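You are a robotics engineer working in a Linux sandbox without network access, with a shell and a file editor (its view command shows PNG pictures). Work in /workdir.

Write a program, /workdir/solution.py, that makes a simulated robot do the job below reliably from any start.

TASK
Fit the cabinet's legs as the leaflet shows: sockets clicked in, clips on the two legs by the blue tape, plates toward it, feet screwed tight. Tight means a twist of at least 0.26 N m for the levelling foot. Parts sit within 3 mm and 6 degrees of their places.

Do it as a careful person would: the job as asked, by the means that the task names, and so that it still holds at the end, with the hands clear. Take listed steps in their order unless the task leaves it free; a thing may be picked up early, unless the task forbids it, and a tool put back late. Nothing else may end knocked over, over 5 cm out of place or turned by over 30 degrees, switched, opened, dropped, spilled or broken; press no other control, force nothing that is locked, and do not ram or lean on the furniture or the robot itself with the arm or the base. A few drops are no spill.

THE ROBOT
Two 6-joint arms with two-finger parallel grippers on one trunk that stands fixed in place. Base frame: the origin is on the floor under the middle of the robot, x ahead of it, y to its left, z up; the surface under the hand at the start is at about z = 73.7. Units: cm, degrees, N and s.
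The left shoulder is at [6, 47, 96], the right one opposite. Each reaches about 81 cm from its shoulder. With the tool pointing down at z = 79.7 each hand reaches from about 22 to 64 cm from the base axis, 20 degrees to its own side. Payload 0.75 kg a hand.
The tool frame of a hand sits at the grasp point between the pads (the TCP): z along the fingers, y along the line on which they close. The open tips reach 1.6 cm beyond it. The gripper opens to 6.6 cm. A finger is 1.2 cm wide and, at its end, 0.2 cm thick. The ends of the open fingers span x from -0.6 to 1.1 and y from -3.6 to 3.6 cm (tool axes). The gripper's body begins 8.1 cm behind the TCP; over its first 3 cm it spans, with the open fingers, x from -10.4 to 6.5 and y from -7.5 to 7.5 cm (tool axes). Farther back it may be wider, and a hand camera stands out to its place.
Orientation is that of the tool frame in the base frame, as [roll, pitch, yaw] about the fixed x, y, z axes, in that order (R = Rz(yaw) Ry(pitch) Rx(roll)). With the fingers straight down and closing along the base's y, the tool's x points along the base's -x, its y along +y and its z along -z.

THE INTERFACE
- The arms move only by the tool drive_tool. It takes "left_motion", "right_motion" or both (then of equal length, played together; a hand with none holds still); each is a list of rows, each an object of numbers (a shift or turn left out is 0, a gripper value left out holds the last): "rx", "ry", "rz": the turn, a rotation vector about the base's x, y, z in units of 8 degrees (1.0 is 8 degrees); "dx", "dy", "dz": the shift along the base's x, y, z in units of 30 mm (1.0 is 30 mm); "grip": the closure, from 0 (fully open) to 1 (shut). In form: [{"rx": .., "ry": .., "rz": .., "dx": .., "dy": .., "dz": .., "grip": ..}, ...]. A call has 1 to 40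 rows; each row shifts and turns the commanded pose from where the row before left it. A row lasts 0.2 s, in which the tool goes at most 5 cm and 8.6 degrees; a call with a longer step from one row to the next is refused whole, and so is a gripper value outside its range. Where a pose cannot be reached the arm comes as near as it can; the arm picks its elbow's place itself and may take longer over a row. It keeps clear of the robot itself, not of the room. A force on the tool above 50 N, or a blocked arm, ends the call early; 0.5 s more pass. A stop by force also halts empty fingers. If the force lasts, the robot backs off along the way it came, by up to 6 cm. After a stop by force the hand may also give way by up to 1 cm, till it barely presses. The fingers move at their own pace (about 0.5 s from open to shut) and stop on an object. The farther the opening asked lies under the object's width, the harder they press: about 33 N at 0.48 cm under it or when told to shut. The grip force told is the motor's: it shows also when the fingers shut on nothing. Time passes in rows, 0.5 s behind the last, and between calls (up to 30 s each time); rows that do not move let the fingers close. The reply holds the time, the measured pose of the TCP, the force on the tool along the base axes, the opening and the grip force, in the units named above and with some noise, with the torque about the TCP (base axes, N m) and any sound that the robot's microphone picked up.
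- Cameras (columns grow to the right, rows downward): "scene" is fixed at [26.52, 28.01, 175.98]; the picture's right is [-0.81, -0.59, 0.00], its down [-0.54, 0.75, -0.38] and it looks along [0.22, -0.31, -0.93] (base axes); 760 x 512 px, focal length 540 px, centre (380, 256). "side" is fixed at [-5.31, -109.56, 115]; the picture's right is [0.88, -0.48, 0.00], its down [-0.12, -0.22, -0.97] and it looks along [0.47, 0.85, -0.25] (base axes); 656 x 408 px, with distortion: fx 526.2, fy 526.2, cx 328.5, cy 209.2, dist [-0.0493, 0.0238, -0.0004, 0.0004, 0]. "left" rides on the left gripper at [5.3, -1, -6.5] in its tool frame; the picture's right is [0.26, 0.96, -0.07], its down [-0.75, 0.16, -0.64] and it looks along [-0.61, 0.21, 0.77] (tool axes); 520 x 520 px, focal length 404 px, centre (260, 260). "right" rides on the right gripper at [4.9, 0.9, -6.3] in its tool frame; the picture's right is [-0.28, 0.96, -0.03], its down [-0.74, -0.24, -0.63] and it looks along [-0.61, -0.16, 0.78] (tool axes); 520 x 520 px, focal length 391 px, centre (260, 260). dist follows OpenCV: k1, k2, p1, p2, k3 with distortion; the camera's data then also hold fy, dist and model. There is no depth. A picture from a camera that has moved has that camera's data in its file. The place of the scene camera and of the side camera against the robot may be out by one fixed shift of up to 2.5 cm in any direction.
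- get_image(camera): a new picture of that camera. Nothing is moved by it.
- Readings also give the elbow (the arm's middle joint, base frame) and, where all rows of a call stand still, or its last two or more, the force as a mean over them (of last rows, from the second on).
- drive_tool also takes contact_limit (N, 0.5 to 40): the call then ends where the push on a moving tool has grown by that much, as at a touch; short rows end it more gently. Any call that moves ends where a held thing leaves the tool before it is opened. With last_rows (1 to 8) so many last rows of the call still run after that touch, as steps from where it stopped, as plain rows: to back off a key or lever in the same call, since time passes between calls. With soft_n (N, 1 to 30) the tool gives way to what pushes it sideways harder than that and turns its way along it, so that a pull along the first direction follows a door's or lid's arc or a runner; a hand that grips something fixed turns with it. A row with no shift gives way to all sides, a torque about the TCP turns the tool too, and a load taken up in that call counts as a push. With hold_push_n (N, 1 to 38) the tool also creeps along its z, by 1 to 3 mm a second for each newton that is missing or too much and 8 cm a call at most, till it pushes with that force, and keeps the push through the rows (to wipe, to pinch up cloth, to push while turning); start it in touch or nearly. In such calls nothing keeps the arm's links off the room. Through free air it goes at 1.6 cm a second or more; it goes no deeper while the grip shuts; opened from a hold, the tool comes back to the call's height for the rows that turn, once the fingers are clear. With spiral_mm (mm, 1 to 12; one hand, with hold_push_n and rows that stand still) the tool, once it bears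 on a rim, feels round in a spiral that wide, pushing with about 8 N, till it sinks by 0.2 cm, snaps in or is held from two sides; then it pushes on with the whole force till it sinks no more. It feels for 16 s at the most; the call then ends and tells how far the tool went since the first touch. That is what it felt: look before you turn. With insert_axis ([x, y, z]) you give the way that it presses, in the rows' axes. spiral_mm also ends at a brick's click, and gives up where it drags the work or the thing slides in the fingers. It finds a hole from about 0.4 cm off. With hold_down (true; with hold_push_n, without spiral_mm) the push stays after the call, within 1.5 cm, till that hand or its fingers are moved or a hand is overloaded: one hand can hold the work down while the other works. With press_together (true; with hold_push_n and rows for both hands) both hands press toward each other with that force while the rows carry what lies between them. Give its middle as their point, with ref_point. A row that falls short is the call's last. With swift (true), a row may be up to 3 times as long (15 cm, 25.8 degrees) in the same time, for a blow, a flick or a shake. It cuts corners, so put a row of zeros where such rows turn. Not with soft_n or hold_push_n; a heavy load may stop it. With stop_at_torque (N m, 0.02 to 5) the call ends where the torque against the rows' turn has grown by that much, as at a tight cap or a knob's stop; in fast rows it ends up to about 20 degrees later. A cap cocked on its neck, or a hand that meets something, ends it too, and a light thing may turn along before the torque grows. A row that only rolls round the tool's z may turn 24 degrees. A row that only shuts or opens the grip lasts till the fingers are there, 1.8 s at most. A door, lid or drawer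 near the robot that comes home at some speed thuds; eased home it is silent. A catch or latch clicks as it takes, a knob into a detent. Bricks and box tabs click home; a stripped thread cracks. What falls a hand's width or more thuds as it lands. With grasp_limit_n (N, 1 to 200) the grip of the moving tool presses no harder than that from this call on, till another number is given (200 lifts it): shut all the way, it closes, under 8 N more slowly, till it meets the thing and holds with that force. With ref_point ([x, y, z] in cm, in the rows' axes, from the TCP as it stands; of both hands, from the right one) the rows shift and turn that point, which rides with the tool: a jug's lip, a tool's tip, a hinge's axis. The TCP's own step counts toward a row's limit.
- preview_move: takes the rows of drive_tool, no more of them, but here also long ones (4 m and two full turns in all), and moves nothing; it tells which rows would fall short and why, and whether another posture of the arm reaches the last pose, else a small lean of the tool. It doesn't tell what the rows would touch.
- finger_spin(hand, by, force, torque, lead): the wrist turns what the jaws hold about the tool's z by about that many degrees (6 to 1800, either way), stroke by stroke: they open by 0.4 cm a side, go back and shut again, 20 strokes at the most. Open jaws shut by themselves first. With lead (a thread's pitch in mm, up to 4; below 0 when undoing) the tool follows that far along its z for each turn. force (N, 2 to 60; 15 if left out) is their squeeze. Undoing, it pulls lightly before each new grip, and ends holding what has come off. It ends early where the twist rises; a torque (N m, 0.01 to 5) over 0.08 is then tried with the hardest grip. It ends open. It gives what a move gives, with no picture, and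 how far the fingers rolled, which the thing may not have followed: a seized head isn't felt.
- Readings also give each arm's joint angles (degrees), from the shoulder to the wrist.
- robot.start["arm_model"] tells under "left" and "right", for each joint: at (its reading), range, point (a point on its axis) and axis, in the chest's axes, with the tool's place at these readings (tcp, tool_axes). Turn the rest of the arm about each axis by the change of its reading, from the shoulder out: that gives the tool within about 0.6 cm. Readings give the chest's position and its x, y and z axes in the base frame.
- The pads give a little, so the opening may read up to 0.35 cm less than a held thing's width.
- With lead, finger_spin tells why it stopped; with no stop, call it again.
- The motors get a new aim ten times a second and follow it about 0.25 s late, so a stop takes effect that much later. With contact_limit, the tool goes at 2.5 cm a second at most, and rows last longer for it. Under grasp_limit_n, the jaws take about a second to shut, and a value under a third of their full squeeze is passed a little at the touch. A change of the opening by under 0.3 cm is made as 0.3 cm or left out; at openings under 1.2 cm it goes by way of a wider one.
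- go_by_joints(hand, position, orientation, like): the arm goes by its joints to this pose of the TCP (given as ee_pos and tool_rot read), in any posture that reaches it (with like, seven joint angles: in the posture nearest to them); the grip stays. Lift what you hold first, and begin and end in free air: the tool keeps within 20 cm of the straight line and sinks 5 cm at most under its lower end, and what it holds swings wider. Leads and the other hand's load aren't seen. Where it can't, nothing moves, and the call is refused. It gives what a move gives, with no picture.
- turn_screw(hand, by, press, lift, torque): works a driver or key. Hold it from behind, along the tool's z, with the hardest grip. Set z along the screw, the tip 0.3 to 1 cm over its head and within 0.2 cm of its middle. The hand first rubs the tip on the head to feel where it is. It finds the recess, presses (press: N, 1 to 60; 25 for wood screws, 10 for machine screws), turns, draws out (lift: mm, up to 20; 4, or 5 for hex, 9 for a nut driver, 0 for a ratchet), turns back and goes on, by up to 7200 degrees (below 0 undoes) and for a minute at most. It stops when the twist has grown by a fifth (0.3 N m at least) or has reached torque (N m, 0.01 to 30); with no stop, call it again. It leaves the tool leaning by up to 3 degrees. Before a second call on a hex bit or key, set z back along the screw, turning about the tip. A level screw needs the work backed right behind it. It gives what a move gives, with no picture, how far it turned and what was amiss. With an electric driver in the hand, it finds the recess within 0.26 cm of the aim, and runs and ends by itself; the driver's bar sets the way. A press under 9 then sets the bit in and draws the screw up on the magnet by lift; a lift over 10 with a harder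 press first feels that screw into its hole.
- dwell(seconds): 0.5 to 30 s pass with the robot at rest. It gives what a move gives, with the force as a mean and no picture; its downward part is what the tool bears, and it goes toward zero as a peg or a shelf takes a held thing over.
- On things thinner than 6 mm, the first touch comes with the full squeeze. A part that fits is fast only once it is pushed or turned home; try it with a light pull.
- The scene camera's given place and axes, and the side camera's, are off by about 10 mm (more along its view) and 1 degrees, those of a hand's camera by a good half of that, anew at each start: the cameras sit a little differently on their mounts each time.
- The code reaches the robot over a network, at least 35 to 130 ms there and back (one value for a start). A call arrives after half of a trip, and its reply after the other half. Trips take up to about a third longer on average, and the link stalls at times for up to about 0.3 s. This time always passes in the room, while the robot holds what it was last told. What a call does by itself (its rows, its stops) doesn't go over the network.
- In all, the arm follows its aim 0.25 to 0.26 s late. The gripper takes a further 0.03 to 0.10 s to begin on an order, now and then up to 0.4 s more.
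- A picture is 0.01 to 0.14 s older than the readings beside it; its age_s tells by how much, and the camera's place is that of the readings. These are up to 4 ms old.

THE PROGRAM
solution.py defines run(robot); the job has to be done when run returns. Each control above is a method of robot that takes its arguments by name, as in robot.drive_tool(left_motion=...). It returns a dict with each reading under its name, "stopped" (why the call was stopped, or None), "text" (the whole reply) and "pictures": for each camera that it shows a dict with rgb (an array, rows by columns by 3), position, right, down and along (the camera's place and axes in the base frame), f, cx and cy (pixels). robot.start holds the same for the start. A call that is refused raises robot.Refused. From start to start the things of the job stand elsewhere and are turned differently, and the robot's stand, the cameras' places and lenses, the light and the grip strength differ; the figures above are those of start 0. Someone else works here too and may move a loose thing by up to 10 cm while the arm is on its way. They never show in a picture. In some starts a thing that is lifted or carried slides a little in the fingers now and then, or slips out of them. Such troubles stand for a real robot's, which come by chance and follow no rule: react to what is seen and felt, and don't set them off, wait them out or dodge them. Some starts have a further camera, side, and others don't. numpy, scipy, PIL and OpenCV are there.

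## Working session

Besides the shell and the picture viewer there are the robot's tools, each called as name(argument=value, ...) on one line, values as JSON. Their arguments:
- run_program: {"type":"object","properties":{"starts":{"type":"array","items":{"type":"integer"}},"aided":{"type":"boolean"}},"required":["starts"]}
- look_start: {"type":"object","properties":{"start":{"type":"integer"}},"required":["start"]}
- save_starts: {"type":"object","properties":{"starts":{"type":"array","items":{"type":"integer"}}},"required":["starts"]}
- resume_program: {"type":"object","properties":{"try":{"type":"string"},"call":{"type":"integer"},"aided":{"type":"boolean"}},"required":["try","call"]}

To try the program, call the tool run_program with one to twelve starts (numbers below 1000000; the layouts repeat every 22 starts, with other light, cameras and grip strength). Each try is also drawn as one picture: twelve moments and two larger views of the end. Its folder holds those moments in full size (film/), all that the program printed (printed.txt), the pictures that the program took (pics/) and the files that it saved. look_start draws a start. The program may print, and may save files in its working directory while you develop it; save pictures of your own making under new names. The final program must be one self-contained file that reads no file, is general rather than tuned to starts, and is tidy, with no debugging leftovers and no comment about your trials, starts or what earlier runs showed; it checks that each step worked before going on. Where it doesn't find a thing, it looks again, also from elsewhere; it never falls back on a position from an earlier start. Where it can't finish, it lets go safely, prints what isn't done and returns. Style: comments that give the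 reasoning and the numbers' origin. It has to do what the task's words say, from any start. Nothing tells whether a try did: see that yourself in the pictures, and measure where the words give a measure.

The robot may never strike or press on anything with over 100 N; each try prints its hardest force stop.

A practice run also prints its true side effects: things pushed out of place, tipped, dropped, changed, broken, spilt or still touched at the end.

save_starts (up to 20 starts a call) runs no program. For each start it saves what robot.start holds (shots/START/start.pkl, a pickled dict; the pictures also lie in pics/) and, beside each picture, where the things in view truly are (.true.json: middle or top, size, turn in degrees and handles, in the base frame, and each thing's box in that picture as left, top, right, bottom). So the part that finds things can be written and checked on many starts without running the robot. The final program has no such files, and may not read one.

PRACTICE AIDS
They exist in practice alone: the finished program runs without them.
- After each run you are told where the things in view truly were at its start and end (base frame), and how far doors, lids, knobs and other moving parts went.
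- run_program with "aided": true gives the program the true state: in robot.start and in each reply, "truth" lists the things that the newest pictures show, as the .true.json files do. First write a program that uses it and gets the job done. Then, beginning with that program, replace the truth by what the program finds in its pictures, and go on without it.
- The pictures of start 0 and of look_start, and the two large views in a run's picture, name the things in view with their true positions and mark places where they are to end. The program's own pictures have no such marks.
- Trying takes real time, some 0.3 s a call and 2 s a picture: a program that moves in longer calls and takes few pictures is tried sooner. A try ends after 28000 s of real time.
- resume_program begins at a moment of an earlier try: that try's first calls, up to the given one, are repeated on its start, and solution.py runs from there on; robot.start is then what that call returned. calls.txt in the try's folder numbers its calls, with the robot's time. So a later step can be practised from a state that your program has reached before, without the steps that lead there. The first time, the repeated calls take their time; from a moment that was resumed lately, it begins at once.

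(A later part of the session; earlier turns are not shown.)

```bash
cd /workdir && cat src/10_geometry.py src/20_arm.py
```

```text
import functools
import itertools

import cv2
import numpy as np
from scipy.ndimage import map_coordinates
from scipy.optimize import least_squares
from scipy.spatial.transform import Rotation

# ---------------------------------------------------------------------------
# Geometry. Poses are 4 x 4 matrices; lengths are in cm, angles in degrees.
# ---------------------------------------------------------------------------

UP = np.array([0.0, 0.0, 1.0])
DOWN = np.diag([-1.0, 1.0, -1.0])  # the tool's axes with the fingers straight down
norm = np.linalg.norm
inv = np.linalg.inv


def rot(vector):
    return cv2.Rodrigues(np.radians(np.asarray(vector, float)))[0]


def rotvec(matrix):
    return np.degrees(Rotation.from_matrix(matrix[:3, :3]).as_rotvec())


def rot_y(angle):
    return rot([0, angle, 0])


def rot_z(angle):
    return rot([0, 0, angle])


def frame(position=(0, 0, 0), axes=np.eye(3)):
    pose = np.eye(4)
    pose[:3, :3], pose[:3, 3] = axes, position
    return pose


def upright(position, yaw):
    return frame(position, rot_z(yaw))


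def from_six(six):
    return frame(six[:3], rot(six[3:]))


def to_six(pose):
    return np.r_[pose[:3, 3], rotvec(pose)]


def carry(pose, points):
    return np.asarray(points, float) @ pose[:3, :3].T + pose[:3, 3]


def shifted(pose, shift):
    return frame(pose[:3, 3] + shift, pose[:3, :3])


def raised(pose, height):
    return shifted(pose, UP * height)


def turned(pose, centre, angle):
    """The pose turned about the plumb line through centre."""
    return upright(centre, angle) @ frame(-np.asarray(centre)) @ pose


def between(a, b, share):
    turn = rotvec(b[:3, :3] @ a[:3, :3].T)
    return frame(a[:3, 3] + (b[:3, 3] - a[:3, 3]) * share, rot(turn * share) @ a[:3, :3])


def heading(vector):
    return float(np.degrees(np.arctan2(vector[1], vector[0])))


def toward(angle):
    return rot_z(angle)[:, 0]


def yaw_of(pose):
    return heading(pose[:3, 0])


def tilt_of(pose):
    return float(np.degrees(np.arccos(np.clip(pose[2, 2], -1, 1))))


def wrap(angle, period=360.0):
    return (angle + period / 2) % period - period / 2


def unit(vector):
    return vector / np.maximum(norm(vector, axis=-1, keepdims=True), 1e-9)


def leaning(azimuth, lean):
    """Tool axes with the fingers swung up from plumb by lean, toward azimuth."""
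    return rot_z(azimuth) @ rot_y(-lean) @ DOWN


class Trouble(Exception):
    """A step that didn't work; its text says which."""


class Stopped(Trouble):
    """A move that the robot ended early."""


# ---------------------------------------------------------------------------
# The arms
# ---------------------------------------------------------------------------

JOINTS = [0, 1, 3, 4, 5, 6]  # the third of the seven readings is a joint that can't move
OPENING = 6.6
FINGER_REACH = 1.75  # beyond the TCP, at the openings used here
STRAIGHTEST = 24.0  # least bend of the elbow: straighter, the arm no longer follows its rows
# The servos, measured as command minus reading in slow free moves and in touch:
LINK_WEIGHTS = (7.8, 6.9, 8.8)  # N: upper arm, forearm, hand
SAG = np.array([0, 0.165, 0.17, 0.4, 0.4, 0])  # degrees per N m of that weight
STICTION = np.array([0.28, 0.05, 0.4, 0.15, 0.15, 0.29])  # degrees; see Arm.stiction
STIFFNESS = np.array([0.75, 4.6, 4.0, 1.4, 1.4, 0.18])  # N m per degree


class Link:
    """The robot, its newest readings and the sounds heard."""

    def __init__(self, robot):
        self.robot, self.last, self.heard = robot, robot.start, ""

    def call(self, control, **arguments):
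        self.last = getattr(self.robot, control)(**arguments)
        self.heard += " ".join(line for line in self.last["text"].lower().split("\n")
                               if not line.startswith(("left", "right", "chest", "t:")))
        return self.last

    def picture(self, camera):
        return self.robot.get_image(camera=camera)["pictures"][camera]


class Arm:
    """One arm: its kinematics as read and as they truly are, and moves that allow for its soft joints."""

    def __init__(self, link, side):
        self.link, self.side = link, side
        start = link.robot.start
        model = start["arm_model"][side]
        points = np.array(model["point"]) + np.round(start["chest position"], 1)
        self.shoulder = points[1]
        upper, fore = points[3] - points[1], points[5] - points[3]
        self.lengths = norm(upper), norm(fore), norm(np.subtract(model["tcp"], model["point"][5]))
        self.crook = np.degrees(np.arccos(unit(upper) @ unit(fore))) - model["at"][3]
        self.sense = np.sign(model["axis"][0][2])  # the left arm counts its three rolls backward
        self.limits = np.array(model["range"])[JOINTS]
        self.bracket = inv(self.forward(np.array(model["at"])[JOINTS])) @ camera_pose(start["pictures"][side])
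        self.upper_ray = unit(np.array([0, -start["pictures"][side]["cy"], start["pictures"][side]["f"]]))
        # What calibration finds: the joints' zero errors, the arm's true base, the camera's true seat.
        self.zero, self.base, self.mount = np.zeros(6), np.eye(4), self.bracket
        self.command = self.forward(self.q)  # rows are relative, so their sum is kept here
        self.trim = np.zeros(6)  # what the servo model misses; learnt while settling
        self.drift = np.zeros(6)  # the way in which each joint was last driven
        self.load = None  # the thing in the fingers, with its pose in the tool's frame

    # Kinematics

    def chain(self, q):
        """The tool's pose, and each joint's axis and a point on it."""
        waist = rot_z(self.sense * q[0])
        elbow = self.shoulder + waist @ rot_y(q[1] - self.crook)[:, 2] * self.lengths[0]
        fore = waist @ rot_y(q[1] + q[2]) @ rot_z(self.sense * q[3])
        wrist = elbow + fore[:, 2] * self.lengths[1]
        hand = fore @ rot_y(q[4]) @ rot_z(self.sense * q[5])
        axes = [UP * self.sense, waist[:, 1], waist[:, 1],
                fore[:, 2] * self.sense, fore[:, 1], hand[:, 2] * self.sense]
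        points = [self.shoulder, self.shoulder, elbow, wrist, wrist, wrist]
        return frame(wrist + hand[:, 2] * self.lengths[2], hand), np.array(axes), np.array(points)

    def forward(self, q):
        return self.chain(q)[0]

    def span(self, bend):
        upper, fore, _ = self.lengths
        return np.sqrt(upper ** 2 + fore ** 2 + 2 * upper * fore * np.cos(np.radians(bend)))

    def wrist(self, poses):
        """From the shoulder to the wrist, at one true pose of the tool or many."""
        return poses[..., :3, 3] - poses[..., :3, 2] * self.lengths[2] - carry(self.base, self.shoulder)

    def slack(self, poses):
        """How much farther the arm could stretch."""
        return self.span(STRAIGHTEST) - norm(self.wrist(poses), axis=-1)

    def strain(self, poses, most_twist=120.0, spare=1.0):
        """How unwelcome poses are: leaning, twisted, stretched. It is infinite where the arm can't go.

        Plans keep some spare, so that they stay possible when a closer look shifts them."""
        wrist, fingers, slack = self.wrist(poses), poses[..., :3, 2], self.slack(poses)
        out = np.arctan2(wrist[..., 1], wrist[..., 0])
        drop = np.arccos(unit(wrist)[..., 2]) + np.arccos(np.minimum(norm(wrist, axis=-1) / self.span(0), 1))
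        fore = np.stack([np.sin(drop) * np.cos(out), np.sin(drop) * np.sin(out), np.cos(drop)], axis=-1)
        pitch = np.degrees(np.arccos(np.clip((fore * fingers).sum(axis=-1), -1, 1)))
        twist = np.abs(wrap(np.degrees(np.arctan2(poses[..., 1, 1], poses[..., 0, 1]) - out) - 90))
        lean = np.degrees(np.arccos(np.clip(-fingers[..., 2], -1, 1)))
        bent = (pitch > 17 + 5 * spare) & (pitch < 120 - 3 * spare)  # a straight wrist is singular
        possible = (slack > 0.1 + 0.5 * spare) & bent & (twist < most_twist)
        return np.where(possible, lean / 12 + (twist / 70) ** 2 + 0.7 * np.maximum(2.5 - slack, 0), np.inf)

    def eased(self, pose):
        """The pose, leaning outward as much more as it takes to reach it."""
        for _ in range(20):
            if self.slack(pose) > 0.3:
                break
            pose = frame(pose[:3, 3], rot(toward(self.outward(pose[:3, 3]) - 90) * 1.5) @ pose[:3, :3])
        return pose

    def joints(self, pose):
        """The readings at which the tool truly has this pose, or comes nearest to it."""
        pose = inv(self.base) @ pose
        upper, fore, hand = self.lengths
        wrist = pose[:3, 3] - pose[:3, 2] * hand - self.shoulder
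        span = min(norm(wrist), self.span(STRAIGHTEST - 1))
        bend = np.arccos((span ** 2 - upper ** 2 - fore ** 2) / (2 * upper * fore))
        rise = np.arctan2(norm(wrist[:2]), wrist[2]) - np.arctan2(fore * np.sin(bend), upper + fore * np.cos(bend))
        waist = heading(wrist)
        rest = (rot_z(waist) @ rot_y(np.degrees(rise + bend))).T @ pose[:3, :3]
        roll, pitch = heading(rest[:, 2]), tilt_of(rest)
        spin = yaw_of((rot_z(roll) @ rot_y(pitch)).T @ rest)
        return np.array([self.sense * waist, np.degrees(rise) + self.crook, np.degrees(bend) - self.crook,
                         self.sense * roll, pitch, self.sense * spin]) - self.zero

    def outward(self, point):
        return heading(point[:2] - self.shoulder[:2])

    def looking(self, axes, target, distance):
        """The tool pose that shows the target amid the part of the picture that the fingers leave free."""
        eye = self.mount[:3, 3]
        ray = unit(unit(UP * FINGER_REACH - eye) * 0.62 + self.mount[:3, :3] @ self.upper_ray * 0.38)
        return frame(target - axes @ (eye + ray * distance), axes)

    # Readings

    def reading(self, name):
        return np.array(self.link.last[f"{self.side}_{name}"], float)

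    @property
    def q(self):
        """The joints. They are told to 0.1 degree (1 mm at the tool), so the finer pose reading refines them."""
        q = self.reading("joint angles")[JOINTS]
        pose, axes, points = self.chain(q)
        read = Rotation.from_euler("xyz", self.reading("tool_rot"), degrees=True).as_matrix()
        rates = np.vstack([5 * np.radians(np.cross(axes, pose[:3, 3] - points)).T, axes.T, np.eye(6)])
        gaps = np.r_[5 * (self.reading("ee_pos") - pose[:3, 3]), rotvec(read @ pose[:3, :3].T), np.zeros(6)]
        return q + np.linalg.lstsq(rates, gaps, rcond=None)[0]

    @property
    def tool(self):
        return self.base @ self.forward(self.q + self.zero)

    @property
    def gap(self):
        return float(self.reading("finger_gap"))

    @property
    def twist(self):
        """The clockwise torque on what the fingers hold; about their axis, only the last joint's friction is in it."""
        return float(-self.reading("torque") @ self.tool[:3, 2] / -self.tool[2, 2])

    # The servos

    def weight_torques(self, q):
        pose, axes, points = self.chain(q)
        middles = [(points[1] + points[2]) / 2, (points[2] + points[3]) / 2, 0.55 * points[3] + 0.45 * pose[:3, 3]]
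        torques = np.zeros(6)
        for middle, weight, count in zip(middles, LINK_WEIGHTS, (2, 3, 6)):
            torques[:count] -= weight * np.cross(axes, middle - points)[:count, 2] / 100
        return torques

    def aim(self, q, drift):
        """The joint command that comes to rest at q when driven the ways of drift."""
        torques = self.weight_torques(q)
        stiction = STICTION + [0, 0.095 * abs(torques[1]), 0, 0, 0, 0]  # the shoulder's grows with its load
        return q - SAG * torques + stiction * drift + self.trim

    def lead(self, q, force):
        """How far the command has to lie beyond the joints for the tool to exert this force."""
        pose, axes, points = self.chain(q)
        return np.cross(axes, pose[:3, 3] - points) @ force / 100 / STIFFNESS

    def rows(self, commands, grip=None, swift=False):
        rows = []
        for q in commands:
            first, goal = self.command, self.forward(q)
            turn = norm(rotvec(goal[:3, :3] @ first[:3, :3].T)) / (3 if swift else 1)
            count = int(max(norm(goal[:3, 3] - first[:3, 3]) / 4.9, turn / 8.4)) + 1  # a row's limits
            for i in range(count):
                pose = between(first, goal, (i + 1) / count)
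                step = np.r_[(pose[:3, 3] - self.command[:3, 3]) / 3,
                             rotvec(pose[:3, :3] @ self.command[:3, :3].T) / 8]
                rows.append(dict(zip(("dx", "dy", "dz", "rx", "ry", "rz"), step.tolist())))
                self.command = pose
        if grip is not None:
            rows[0]["grip"] = closure(grip)
        return rows

    def drive(self, rows, **options):
        for first in range(0, len(rows), 40):
            reply = self.link.call("drive_tool", **{f"{self.side}_motion": rows[first:first + 40]}, **options)
            if reply["stopped"]:
                self.command = None
                raise Stopped(f"the {self.side} arm was stopped ({reply['stopped']})")

    def play(self, commands, grip=None, **options):
        self.drive(self.rows(commands, grip, options.get("swift")), **options)

    def track(self, poses, push=0.0, way=-UP):
        """Joint commands along true poses, with a push. Each joint is led by its stiction the way it has to go."""
        commands, last = [], self.q
        for pose in poses:
            q = self.joints(pose)
            moves = np.abs(q - last) > 0.06
            self.drift = np.where(moves, np.sign(q - last), self.drift * 0.6)
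            last = np.where(moves, q, last)
            commands.append(self.aim(q, self.drift) + self.lead(q, way * push))
        return commands

    def path(self, goals, pace):
        """Poses, one a row, on straight lines through the goals; pace (cm a row) eases off at both ends."""
        poses = [self.tool] + list(goals)
        lengths = [max(norm(b[:3, 3] - a[:3, 3]), norm(rotvec(b @ inv(a))) * pace / 7.5, 1e-3)
                   for a, b in zip(poses, poses[1:])]
        marks = np.r_[0, np.cumsum(lengths)]
        count = int(marks[-1] / pace) + 3
        steps = np.minimum(np.minimum(np.arange(count) + 1, (count - np.arange(count)) ** 1.5 / 2.5), 2)
        places = np.interp(np.cumsum(steps) / steps.sum() * marks[-1], marks, np.arange(len(poses)))
        legs = np.minimum(places.astype(int), len(goals) - 1)
        return [between(poses[i], poses[i + 1], place - i) for i, place in zip(legs, places)]

    def sweep(self, a, b):
        """Poses on the line from a to b, turning as the joints would, so never through the wrist's stop."""
        first, last = self.joints(a), self.joints(b)
        return [self.eased(frame(between(a, b, share)[:3, 3],
                                 (self.base @ self.forward(first + (last - first) * share + self.zero))[:3, :3]))
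                for share in np.linspace(0, 1, 7)]

    # Moves

    def move(self, *goals, pace=3.5, grip=None, **options):
        self.play(self.track(self.path(goals, pace)), grip, **options)

    def settle(self, goal, within=0.06, point=(0, 0, 0), tries=8):
        """Works the tool's point to within that many cm of its goal, sideways. Only in free air."""
        target = self.joints(goal)
        for attempt in range(tries + 1):
            tool, miss = self.tool, target - self.q
            off = carry(goal, point) - carry(tool, point)
            self.trim += 0.6 * np.clip(miss, -1, 1) * np.abs(self.drift)
            near = norm(off[:2]) < within and abs(off[2]) < 2.5 * within
            if near and norm(rotvec(goal @ inv(tool))) < 10 * within or attempt == tries:
                return attempt
            self.drift = np.sign(miss) * (np.abs(miss) > np.array([0.5, 1.5, 1.0, 1.7, 1.7, 4.0]) * within)
            self.play([self.aim(target, self.drift)])

    def jump(self, goal):
        """Goes to a true pose by an absolute order, after which the command is known exactly."""
        pose = self.forward(self.aim(self.joints(goal), 0))
        angles = Rotation.from_matrix(pose[:3, :3]).as_euler("xyz", degrees=True)
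        self.link.call("go_by_joints", hand=self.side, position=pose[:3, 3].tolist(), orientation=angles.tolist(),
                       like=np.insert(self.joints(goal), 2, 0).tolist())
        self.command = pose

    def push(self, pose, force):
        """Bears straight down with that many newtons, where the tool is at or near the pose."""
        q = self.joints(pose)
        self.drift = np.clip(self.lead(q, -UP * force) / 0.3, -1, 1)
        self.play([self.aim(q, self.drift) + self.lead(q, -UP * force)] * 2)

    def relax(self):
        """Takes the force off whatever the tool touches, so that nothing springs when the fingers open."""
        self.drift = np.zeros(6)
        self.play([self.aim(self.q, 0)] * 2)

        self.drive([{"grip": closure(opening)}, {"dx": 0.0}])

    def back_off(self, height=5.0):
        """Rises by plain rows, then makes the command known again; a stopped call leaves it unknown."""
        self.drive([{"dz": height / 3 / 5}] * 5)
        self.jump(self.eased(self.tool))


def closure(opening):
    return float(np.clip(1 - opening / OPENING, 0, 1))


def camera_pose(picture):
    axes = np.array([picture["right"], picture["down"], picture["along"]], float).T
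    return frame(picture["position"], Rotation.from_matrix(axes).as_matrix())
```

```bash
cd /workdir && cat src/30_shapes.py src/40_vision.py src/45_finding.py
```

```text
# ---------------------------------------------------------------------------
# The things. Sizes were measured in pictures, for a panel 38 cm long; the whole kit is
# larger or smaller by one common scale, which calibration finds.
# ---------------------------------------------------------------------------

# How a face differs from what lies round it, as weights of red, green and blue.
DARK, PALE, WOOD, BLUE = range(4)
TINTS = np.array([[-0.33, -0.34, -0.33], [-0.6, 0.0, 1.6], [1.5, 0.0, -0.5], [-1.0, 0.0, 1.0]], np.float32)


def disc(radius, z, x=0.0, y=0.0, count=48):
    angles = np.arange(count) * 2 * np.pi / count
    return np.c_[x + radius * np.cos(angles), y + radius * np.sin(angles), np.full(count, z)]


def oblong(x0, x1, y0, y1, z):
    return np.array([[x0, y0, z], [x1, y0, z], [x1, y1, z], [x0, y1, z]], float)


def prism(face, height):
    return np.vstack([face, face + UP * height])


def drum(radius, z0, z1, bevel):
    return np.vstack([prism(disc(radius - bevel, z0), z1 - z0), prism(disc(radius, z0 + bevel), z1 - z0 - 2 * bevel)])


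def fluted(points):
    """Points of the foot's head, moved in or out to lie on its 16 flutes."""
    wave = 0.024 * np.cos(16 * np.arctan2(points[:, 1], points[:, 0])) * (points[:, 2] > -0.01)
    return points * (1 + wave[:, None] * [1, 1, 0])


def along(corners, step, lengths=None, closed=True):
    """Evenly spread points on a polygon, and its direction at each."""
    ends = np.roll(corners, -1, axis=0)
    lengths = norm(ends - corners, axis=1) if lengths is None else lengths
    marks = np.r_[0, np.cumsum(lengths if closed else lengths[:-1])]
    count = max(int(marks[-1] / step), 1)
    places = np.interp((np.arange(count) + 0.5) / count * marks[-1], marks, np.arange(len(marks)))
    i = np.minimum(places.astype(int), len(corners) - 1)
    return corners[i] + (ends - corners)[i] * (places - i)[:, None], unit((ends - corners)[i])


class Shape:
    """A kind of thing. Its origin is the middle of the face that it rests on when fitted, z is up.

    solids and stems are convex; stems (pegs, tenon, stud) are hidden while the thing sits in a hole.
    marks are edges on upward faces: (points, directions, tint), with the tinted side on their left."""

    def __init__(self, name, scale, tint, solids=(), stems=(), marks=(), waist=0.0, period=None):
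        self.name, self.scale, self.tint = name, scale, tint
        self.solids, self.stems = [s * scale for s in solids], [s * scale for s in stems]
        self.marks = [(points * scale, ways, shade) for points, ways, shade in marks]
        self.waist = waist * scale  # its width where the fingers take it
        self.period = period  # the turn after which it looks the same; None if it is round
        corners = np.vstack(self.solids + self.stems + [np.zeros(3)])
        self.height, self.stem = corners[:, 2].max(), -corners[:, 2].min()
        self.radius = norm(corners[:, :2], axis=1).max()


PANEL = np.array([19.0, 14.5, 1.8])  # half length, half depth, thickness; the tape is at -y
CORNERS = {"front left": (-13.5, -9.0, 0), "front right": (13.5, -9.0, 0),
           "back left": (-13.5, 9.0, 0), "back right": (13.5, 9.0, 0)}
PEG_OFFSET = 1.6
FLUTE_TURNS = (-7.5, 0.0, 7.5)  # from one of these a fit finds the turn of a foot's flutes
TAPE_EDGE = -12.9
BOARDS = {"panel": PANEL, "socket block": np.array([8.5, 8.0, 1.8]), "leg block": np.array([8.0, 15.5, 2.2])}
HOMES = {"socket": "socket block", "leg": "leg block", "foot": "leg block"}  # the pegs lie along their block's x


def make_shapes(scale):
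    x, y, _ = PANEL
    rim = np.array([[x, TAPE_EDGE, 0], [x, y, 0], [-x, y, 0], [-x, TAPE_EDGE, 0]])
    tape = np.array([[x, TAPE_EDGE, 0.04], [-x, TAPE_EDGE, 0.04]])
    holes = [(*along(disc(0.5, 0, cx + side * PEG_OFFSET, cy), 0.2), DARK)
             for cx, cy, _ in CORNERS.values() for side in (-1, 1)]
    plate = np.array([[-0.9, -2.53, 1.72], [-2.19, -2.53, 1.72], [-2.19, -2.92, 1.72]])
    plate = np.vstack([plate, plate[::-1] * [-1, 1, 1]])
    shapes = [
        Shape("panel", scale, WOOD, period=360,
              marks=[(*along(rim, 0.5, closed=False), WOOD), (*along(tape, 0.5, closed=False), BLUE)] + holes),
        Shape("socket", scale, DARK, waist=4.2, period=180,
              solids=[drum(2.7, 0, 0.38, 0.04), drum(2.09, 0.3, 2.7, 0.08)],
              stems=[prism(disc(0.43, -1.2, side * PEG_OFFSET, count=16), 1.2) for side in (-1, 1)],
              marks=[(*along(oblong(-1.025, 1.025, -1.025, 1.025, 2.7), 0.2), DARK)]),
        Shape("leg", scale, DARK, waist=3.2, period=90,
              solids=[drum(1.6, 0, 7.5, 0.09)],
              stems=[prism(oblong(-0.935, 0.935, -0.935, 0.935, -1.8), 1.8)],
              marks=[(*along(disc(1.105, 7.39), 0.25), DARK)]),
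        Shape("clip", scale, PALE, waist=4.15, period=360,  # ring, plate (at -y, as the panel's tape), neck
              solids=[drum(2.1, 0, 1.85, 0.1), prism(oblong(-2.19, 2.19, -2.9, -2.53, 0.02), 1.7),
                      prism(oblong(-0.81, 0.81, -2.6, -1.9, 0.07), 1.71)],
              marks=[(*along(disc(1.81, 1.81)[::-1], 0.25), PALE),
                     (*along(np.roll(disc(2.075, 1.79), 8, axis=0)[:41], 0.3, closed=False), PALE),
                     (*along(plate, 0.45, closed=False), PALE)]),
        Shape("foot", scale, PALE, waist=4.75,
              solids=[drum(2.33, 0, 1.6, 0.07)],
              stems=[drum(1.0, -1.8, 0, 0.1)],
              marks=[(*along(disc(2.33, 1.55), 0.17), PALE)])]
    shapes += [Shape(name, scale, WOOD, period=180, marks=[(*along(slab(np.eye(4), *BOARDS[name][:2]), 0.5), WOOD)])
               for name in set(HOMES.values())]
    return {shape.name: shape for shape in shapes}


def slab(pose, half_length, half_depth):
    """The corners of a board's top."""
    return carry(pose, oblong(-half_length, half_length, -half_depth, half_depth, 0))


class Thing:
    """A shape at a pose. It is sunk while its stem is in a hole."""

    def __init__(self, shape, pose, sunk=True):
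        self.shape, self.pose, self.sunk = shape, pose, sunk

    def at(self, pose):
        return Thing(self.shape, pose, self.sunk)

    @property
    def kind(self):
        return self.shape.name

    @property
    def place(self):
        return self.pose[:3, 3]

    @property
    def solids(self):
        return self.shape.solids + ([] if self.sunk else self.shape.stems)

    @property
    def bodies(self):
        return [carry(self.pose, solid) for solid in self.solids]

    @property
    def top(self):
        return carry(self.pose, UP * self.shape.height)

    def outside(self, points):
        """How far points lie outside this board, seen from above; below 0 over it."""
        return (np.abs(carry(inv(self.pose), points)[..., :2]) - BOARDS[self.kind][:2] * self.shape.scale).max(axis=-1)


# ---------------------------------------------------------------------------
# Vision: a thing's expected edges are laid on the picture and moved until they fit.
# Only steps of colour count, relative to the brightness, so light and colour cast don't matter.
# ---------------------------------------------------------------------------

BLACK = 14.0  # grey levels added to the brightness, so that the grain of dark areas isn't taken for edges


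def finger_bodies(tool, gap, margin):
    """Wedges round the two fingers, as far back as a hand camera sees them."""
    inner = gap / 2 - margin
    wedge = np.vstack([oblong(-0.6 - margin, 0.8 + margin, inner, gap / 2 + 0.3 + margin, 1.8 + margin),
                       oblong(-2.0 - margin, 2.0 + margin, inner + 0.3, gap / 2 + 4.0 + margin, -5.6)])
    return [carry(tool, wedge * [1, side, 1]) for side in (-1, 1)]


class View:
    """A picture, the pose of its camera, and the bodies (fingers, load) that hide a part of it."""

    def __init__(self, picture, pose, cover=()):
        self.rgb = np.asarray(picture["rgb"], np.float32)
        self.sharp = cv2.GaussianBlur(self.rgb, (0, 0), 0.8)
        self.focal, self.centre = picture["f"], np.array([picture["cx"], picture["cy"]]) - 0.5
        self.size = np.array(self.rgb.shape[1::-1])
        self.pose, self.cover, self.fields = pose, list(cover), {}

    def project(self, points):
        seen = (points - self.pose[:3, 3]) @ self.pose[:3, :3]
        return seen[..., :2] / np.maximum(seen[..., 2:], 0.3) * self.focal + self.centre

    def on_level(self, pixels, z):
        rays = np.c_[(pixels - self.centre) / self.focal, np.ones(len(pixels))] @ self.pose[:3, :3].T
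        return self.pose[:3, 3] + rays * ((z - self.pose[2, 3]) / rays[:, 2:])

    def pixel_size(self, point):
        return norm(point - self.pose[:3, 3]) / self.focal

    def lay(self, points, ways):
        """The pixels of edge points, and the unit normals there toward the tinted side."""
        pixels = self.project(points)
        way = unit(self.project(points + 0.01 * ways) - pixels)
        return pixels, np.stack([way[..., 1], -way[..., 0]], axis=-1)

    def mask(self, bodies, margin=2):
        mask = np.zeros(self.rgb.shape[:2], np.uint8)
        for body in bodies:
            if ((body - self.pose[:3, 3]) @ self.pose[:3, 2]).max() > 1:
                hull = cv2.convexHull(np.round(self.project(body)).astype(np.int32))
                cv2.fillConvexPoly(mask, hull, 1)
                cv2.polylines(mask, [hull], True, 1, 2 * margin)
        mask[:3] = mask[-3:] = mask[:, :3] = mask[:, -3:] = 1
        return mask > 0

    def read(self, image, pixels):
        index = np.clip(np.round(pixels), 0, self.size - 1).astype(int)
        return image[index[..., 1], index[..., 0]]

    def field(self, blur):
        """For each pixel and tint, the way in which that tint grows; of length near 1 at any clear edge."""
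        if blur not in self.fields:
            soft = cv2.GaussianBlur(self.rgb, (0, 0), blur)
            slopes = np.stack(np.gradient(soft @ TINTS.T, axis=(1, 0)), axis=-1)
            slopes *= (blur / (soft.mean(axis=2) + BLACK))[..., None, None]
            self.fields[blur] = slopes / np.sqrt((slopes ** 2).sum(axis=-1, keepdims=True) + 0.08 ** 2)
        return self.fields[blur]


def outline(view, thing, step=4.0):
    """The edges that a thing shows to a view: points and directions in its own frame, tints,
    and whether each is on the silhouette (the others are marks)."""
    points, ways, tints, outer = [], [], [], []
    images = [view.project(body).astype(np.float32) for body in thing.bodies]
    orders = [cv2.convexHull(image, clockwise=True, returnPoints=False)[:, 0] for image in images]
    hulls = [image[order] for image, order in zip(images, orders)]
    for i, (solid, order) in enumerate(zip(thing.solids, orders)):
        lengths = norm(np.roll(hulls[i], -1, axis=0) - hulls[i], axis=1)
        spots, directions = along(solid[order], max(step, lengths.sum() / 120), lengths)
        free = np.array([all(cv2.pointPolygonTest(hull, tuple(pixel), True) < -0.7 for hull in hulls[:i] + hulls[i + 1:])
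                         for pixel in view.project(carry(thing.pose, spots))])
        points.append(spots[free]), ways.append(directions[free])
        tints += [thing.shape.tint] * free.sum()
        outer += [True] * free.sum()
    eye = carry(inv(thing.pose), view.pose[:3, 3])
    for spots, directions, tint in thing.shape.marks:
        free = unit(eye - spots)[:, 2] > 0.15  # a face seen flatter than 9 degrees shows no marks
        points.append(spots[free]), ways.append(directions[free])
        tints += [tint] * free.sum()
        outer += [False] * free.sum()
    points, ways = np.vstack(points), np.vstack(ways)
    if thing.kind == "foot" and view.pixel_size(thing.place) < 0.07:  # from farther off it looks round
        points, ways = fluted(points), unit(fluted(points + 0.01 * ways) - fluted(points))
    return points, ways, np.array(tints, int), np.array(outer, bool)


def scores(view, thing, shifts, blur, hidden):
    """How well the thing's edges agree with the picture, from -1 to 1, after each of many small shifts."""
    points, ways, tints, outer = outline(view, thing, 2.0)
    some = np.flatnonzero(~outer | (tints == DARK) | outer.all())  # the shaded sides of pale things hardly show
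    some = some[np.linspace(0, len(some) - 1, min(len(some), 50 if thing.solids else 200)).astype(int)]
    points = carry(thing.pose, points[some])
    normals = view.lay(points, ways[some] @ thing.pose[:3, :3].T)[1]
    x, y, z = (np.add.outer(shifts @ axis, (points - view.pose[:3, 3]) @ axis) for axis in view.pose[:3, :3].T)
    z = view.focal / np.maximum(z, 0.3)
    columns = np.clip(x * z + (view.centre[0] + 0.5), 0, view.size[0] - 1).astype(int)
    rows = np.clip(y * z + (view.centre[1] + 0.5), 0, view.size[1] - 1).astype(int)
    shown = ~hidden[rows, columns]
    agreement = np.einsum("spc,pc,sp->s", view.field(blur)[rows, columns, tints[some]], normals, shown)
    return agreement / np.maximum(shown.sum(axis=1), 0.6 * len(some) + 1)


def edge_offsets(view, pixels, normals, tints, reach, either_way):
    """How far along each normal the picture's edge lies, and whether there is one."""
    steps = np.arange(-reach - 1, reach + 1.1, 0.5)
    line = (pixels[:, None] + steps[None, :, None] * normals[:, None]).astype(np.float32)
    colours = cv2.remap(view.sharp, line[..., 0], line[..., 1], cv2.INTER_CUBIC, borderMode=cv2.BORDER_REPLICATE)
    change = colours[:, 2:] - colours[:, :-2]
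    slope = np.einsum("psc,pc->ps", change, TINTS[tints])
    slope = np.where(either_way[:, None], np.maximum(slope, 0.7 * np.abs(change).mean(axis=2)), slope)
    before, here, after = slope[:, :-2], slope[:, 1:-1], slope[:, 2:]
    strength = here / (colours[:, 2:-2].mean(axis=2) + BLACK) * ((here >= before) & (here >= after) & (here > 1.2))
    best = (np.sqrt(strength) * np.exp(-0.7 * (steps[2:-2] / reach) ** 2)).argmax(axis=1)
    pick = np.arange(len(best)), best
    bend = np.minimum(before[pick] - 2 * here[pick] + after[pick], -1e-6)
    return steps[2:-2][best] + 0.25 * (before[pick] - after[pick]) / bend, strength[pick] > 0.018


class Fit:
    """The pose at which a thing's edges lie best on the picture.

    doubt is how far the guess may be off along and about the axes of the frame `about` (by default
    the thing's own). Afterwards, support is the share of its visible edge that the picture confirms,
    closeness a finer measure of the same, and weight the inverse covariance of the pose in that frame."""

    def __init__(self, view, thing, doubt, reaches=(10, 6, 4, 3, 3), others=(), about=None):
        self.thing, self.weight = thing.at(thing.pose), np.zeros((6, 6))
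        about = thing.pose if about is None else about
        seat, firmness = inv(thing.pose) @ about, np.diag(1 / np.array(doubt, float) ** 2)
        eye = view.pose[:3, 3]
        # Other things spoil a silhouette even from behind, but they hide marks only if they are higher.
        top = thing.place[2] + thing.shape.height
        bodies = [body for other in others for body in other.bodies]
        hidden = view.mask(view.cover + [body for body in bodies if body[:, 2].max() > top + 0.2], 3)
        spoilt = view.mask(view.cover + bodies, 3)
        for reach in reaches:
            pose = self.thing.pose
            local, ways, tints, outer = outline(view, self.thing)
            pixels, normals = view.lay(carry(pose, local), ways @ pose[:3, :3].T)
            shown = ~np.where(outer, view.read(spoilt, pixels), view.read(hidden, pixels))
            # What lies behind a pale thing's outline, or behind the far rim of its top, may be paler still.
            far = (np.cross(ways, UP) * (local - carry(inv(pose), eye))).sum(axis=1) > 0
            either = (outer | far) & (tints == PALE)
            local, tints, either, pixels, normals = (a[shown] for a in (local, tints, either, pixels, normals))
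            self.support, self.closeness, self.count = 0.0, 0.0, len(local)
            if self.count < 12:
                return
            offsets, found = edge_offsets(view, pixels, normals, tints, reach, either)
            for _ in range(4):
                here, points = self.thing.pose @ seat, carry(self.thing.pose, local)
                misses = ((view.project(points) - pixels) * normals).sum(axis=1) - offsets
                seen = (points - eye) @ view.pose[:3, :3]
                pull = np.c_[normals, -(normals * seen[:, :2]).sum(axis=1) / seen[:, 2]] * view.focal / seen[:, 2:]
                pull = pull @ view.pose[:3, :3].T
                rates = np.c_[pull @ here[:3, :3], np.radians(np.cross(points - here[:3, 3], pull) @ here[:3, :3])]
                trust = found / (1 + (misses / (reach / 4)) ** 2) ** 2
                self.weight = rates.T @ (rates * trust[:, None])
                step = np.linalg.solve(self.weight + firmness,
                                       rates.T @ (trust * misses) + firmness @ to_six(inv(about) @ here))
                self.thing.pose = here @ from_six(-step) @ inv(seat)
            self.support = float(np.mean(found & (np.abs(misses) < 1.3)))
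            self.closeness = float(np.mean(found / (1 + (misses / 0.7) ** 2)))
            self.debug = pixels, normals, offsets, found, misses, local  #DEV

    @property
    def pose(self):
        return self.thing.pose


def blur_for(pixel_size):
    """About 1.5 mm, in pixels: the search's step, and enough to smooth a knurl."""
    return 1.0 if pixel_size > 0.1 else 2.0 if pixel_size > 0.055 else 3.5


def grid(radius, step):
    ticks = np.arange(-np.floor(radius / step), np.floor(radius / step) + 1) * step
    return np.stack(np.meshgrid(ticks, ticks, 0.0), axis=-1).reshape(-1, 3)


def peaks(view, guesses, shifts, blur, hidden, count):
    """The best few poses, at least 2 cm apart, among all the guesses with all the shifts."""
    found = []
    for guess in guesses:
        marks = scores(view, guess, shifts, blur, hidden)
        for _ in range(min(count, 3)):
            best = marks.argmax()
            found.append((marks[best], shifted(guess.pose, shifts[best])))
            marks[norm(shifts - shifts[best], axis=1) < 2.0] = -1
    poses = []
    for mark, pose in sorted(found, key=lambda pair: -pair[0]):
        if mark > 0 and len(poses) < count and all(norm(pose[:3, 3] - other[:3, 3]) > 2.0 for other in poses):
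            poses.append(pose)
    return poses


# ---------------------------------------------------------------------------
# Finding things
# ---------------------------------------------------------------------------

TABLE_GUESS = 73.7  # from the robot's description; it only aims the first looks
WORK_AREA = (24.0, 82.0)  # in x: from the robot's own stand to the end of its reach
UPRIGHT_DOUBT = (1.0, 1.0, 0.06, 0.7, 0.7, 15.0)  # of a thing that stands on a known level


def likeness(view, thing):
    """The score of a thing's edges, or 0 if its colour is wrong for its kind."""
    points, ways, _, outer = outline(view, thing, 2.0)
    pixels, normals = view.lay(carry(thing.pose, points[outer]), ways[outer] @ thing.pose[:3, :3].T)
    hidden, pixel = view.mask(view.cover), view.pixel_size(thing.place)
    shown = ~view.read(hidden, pixels)
    if shown.sum() < 12:
        return 0.0
    around = np.median(view.read(view.sharp, (pixels - normals * (2 + 0.2 / pixel))[shown]), axis=0)
    if thing.shape.tint == DARK:
        inside = view.read(view.sharp, (pixels + normals * 0.6 / pixel)[shown]).mean(axis=1)
        right = np.percentile(inside, 80) < 0.8 * around.mean()
    else:
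        ring = carry(thing.pose, disc(1.9, thing.shape.height))
        right = np.median(view.read(view.rgb, view.project(ring))[:, 2]) > 0.75 * np.median(view.rgb[::8, ::8, 2])
    return float(scores(view, thing, np.zeros((1, 3)), blur_for(pixel), hidden)[0]) * right


def spot(view, thing, radius, count=3, others=(), doubt=UPRIGHT_DOUBT):
    """Upright things of this kind, on this level, within about radius: (likeness, thing), the best first."""
    hidden, pixel = view.mask(view.cover), view.pixel_size(thing.place)
    blur, tile = blur_for(pixel), min(radius, max(3.0, 30 * pixel))
    # An outline changes with the side that it is seen from, so it is drawn anew for each tile.
    tiles = [thing.at(shifted(thing.pose, middle)) for middle in grid(radius + tile - 0.01, 2 * tile)]
    tiles = [t for t in tiles if WORK_AREA[0] - tile < t.place[0] < WORK_AREA[1] + tile
             and np.all(np.abs(view.project(t.place) - view.centre) < view.size / 2 + 2 * tile / pixel)]
    turns = {"socket": range(-45, 45, 9), "clip": range(0, 360, 8), "foot": range(0, 22, 3)}.get(thing.kind, [0])
    found = []
    for pose in peaks(view, tiles, grid(tile + blur * pixel, 1.2 * blur * pixel), blur, hidden, count):
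        guesses = [thing.at(turned(pose, pose[:3, 3], turn)) for turn in turns]
        pose = (peaks(view, guesses, grid(0.3, 0.1), blur, hidden, 1) or [pose])[0]
        reaches = (10, 6, 4, 3) if pixel < 0.1 else (3, 2, 2)
        fit = Fit(view, thing.at(pose), doubt, reaches, [o for o in others if norm(o.place - pose[:3, 3]) > 3])
        if fit.support > 0.55 and WORK_AREA[0] < fit.thing.place[0] < WORK_AREA[1]:
            found.append((likeness(view, fit.thing), fit.thing))
    return sorted((pair for pair in found if pair[0] > 0.0), key=lambda pair: -pair[0])


def quarter_turns(seen, known):
    """A socket's square hole leaves a quarter turn open; this is the turn that brings it nearest to the known."""
    turn = yaw_of(known.pose) - yaw_of(seen.pose)
    return turn - wrap(turn, 90)


def find_panel(view, panel, radius, turn, doubt, others=()):
    """The best fit of the panel if it may be radius and turn away from its pose."""
    hidden = view.mask(view.cover + [body for other in others for body in other.bodies])
    guesses = [panel.at(turned(panel.pose, panel.place, angle)) for angle in np.arange(-turn, turn + 0.1, 3.0)]
    fits = [Fit(view, panel.at(pose), doubt, (26, 18, 12, 8, 5, 3, 3), others)
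            for pose in peaks(view, guesses, grid(radius, 0.5), 5.0, hidden, 8) + [panel.pose]]
    return max(fits, key=lambda fit: (fit.support - 0.5) * fit.count)


def panel_by_its_tape(view):
    """The panel's rough pose and scale in the scene picture, or None. Each blue patch is tried as its tape."""
    level = TABLE_GUESS + PANEL[2]
    blueness = view.sharp @ TINTS[BLUE] / (view.sharp.mean(axis=2) + BLACK)
    _, labels, stats, _ = cv2.connectedComponentsWithStats((blueness > np.median(blueness) + 0.25).astype(np.uint8))
    shape, hidden, fits = make_shapes(1.0)["panel"], view.mask([]), []
    eye = view.pose[:3, 3]
    for label in np.argsort(-stats[1:, cv2.CC_STAT_AREA])[:5] + 1:
        patch = view.on_level(np.argwhere(labels == label)[:, ::-1], level)
        middle = patch.mean(axis=0)
        yaw = heading(np.linalg.svd(patch - middle, full_matrices=False)[2][0])
        # A larger panel looks as a nearer one does.
        guesses = [Thing(shape, upright(eye + (middle - eye) / scale, yaw + turn) @ frame([0, PANEL[1] - 0.8, 0]))
                   for scale in np.arange(0.86, 1.15, 0.02) for turn in (-2, 0, 2, 178, 180, 182)]
        slides = np.arange(-15, 15.1, 0.5)[:, None] * toward(yaw)  # a part of the tape may be hidden
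        fits += [Fit(view, Thing(shape, pose), (3, 3, 5, 0.7, 0.7, 3), (6, 4, 3, 2))
                 for pose in peaks(view, guesses, slides, 2.0, hidden, 1)]
    best = max(fits, key=lambda fit: fit.support * fit.count, default=None)
    if best is None or best.support < 0.55:
        return None
    scale = (eye[2] - level) / (eye[2] - best.pose[2, 3])
    return upright(eye + (best.thing.place - eye) * scale, yaw_of(best.pose)), scale


def table_edge(view, level, panel):
    """The table's near edge, as a frame whose x points onto the table.

    It is the first long straight edge with plain table behind it; floor boards run the same way,
    but show nearer. If there is none, the edge is taken to be right at the panel."""
    corners = slab(panel.pose, *PANEL[:2] * panel.shape.scale)
    lengthwise = np.arange(-40, 40.1, 0.5)[:, None] * [0, 1, 0]
    logs, hidden, lines = np.log(view.sharp + BLACK), view.mask([corners], 4), []
    for yaw in np.arange(-16, 16.1, 0.4):
        ahead = (corners @ toward(yaw)).min() - np.arange(-2.4, 20, 0.2)
        pixels = view.project((lengthwise + ahead[:, None, None] * [1, 0, 0]) @ rot_z(yaw).T + UP * level)
        colours = cv2.remap(logs, *pixels.astype(np.float32).transpose(2, 0, 1), cv2.INTER_LINEAR)
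        steps = np.minimum(np.abs(colours[2:] - colours[:-2]).max(axis=2) / 0.12, 1) ** 2
        plain = (1 - steps) * ~view.read(hidden, pixels[1:-1])
        shares = (steps[8:] * plain[4:-4] * plain[2:-6] * plain[:-8]).mean(axis=1)
        lines += [(share, place, yaw) for share, place in zip(shares, ahead[9:]) if share > 0.3]
    if not lines:
        return upright([corners[:, 0].min(), 0, level], 0)
    clearest = max(lines)[0]
    farthest = max(place for share, place, _ in lines if share > 0.7 * clearest)
    _, place, yaw = max(line for line in lines if line[1] > farthest - 1.0)
    return upright(toward(yaw) * place + UP * level, yaw)


def find_block(view, block, parts, others):
    """The wooden block that these parts stand in, or that was last seen at this pose; or None."""
    hidden = view.mask(view.cover + [body for other in others for body in other.bodies])
    poses = [block.pose]
    if parts:
        middle = [*np.median([part.place[:2] for part in parts], axis=0), block.place[2]]
        guesses = [block.at(upright(middle, yaw)) for yaw in range(0, 180, 4)]
        for radius in (2, 13):  # a full block has its parts evenly round its middle
            poses += peaks(view, guesses, grid(radius, 0.6), 2.0, hidden, 3)
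    # The socket block is only 1 cm longer than wide, so the quarter turn is tried again at full sharpness.
    blocks = [Fit(view, block.at(turned(pose, pose[:3, 3], turn)), (1, 1, 0.1, 0.1, 0.1, 4), (4, 3, 2, 2), others).thing
              for pose in poses for turn in (0, 90)]
    marks = [scores(view, block, np.zeros((1, 3)), 1.0, hidden)[0] for block in blocks]
    filled = [np.mean([block.outside(part.place) < -2 for part in parts] or 0) for block in blocks]
    best = int(np.argmax(np.add(marks, np.multiply(filled, 0.3))))
    log("  block", block.kind, marks[best], filled[best])  #DEV
    return blocks[best] if marks[best] + 0.3 * filled[best] > 0.5 else None
```

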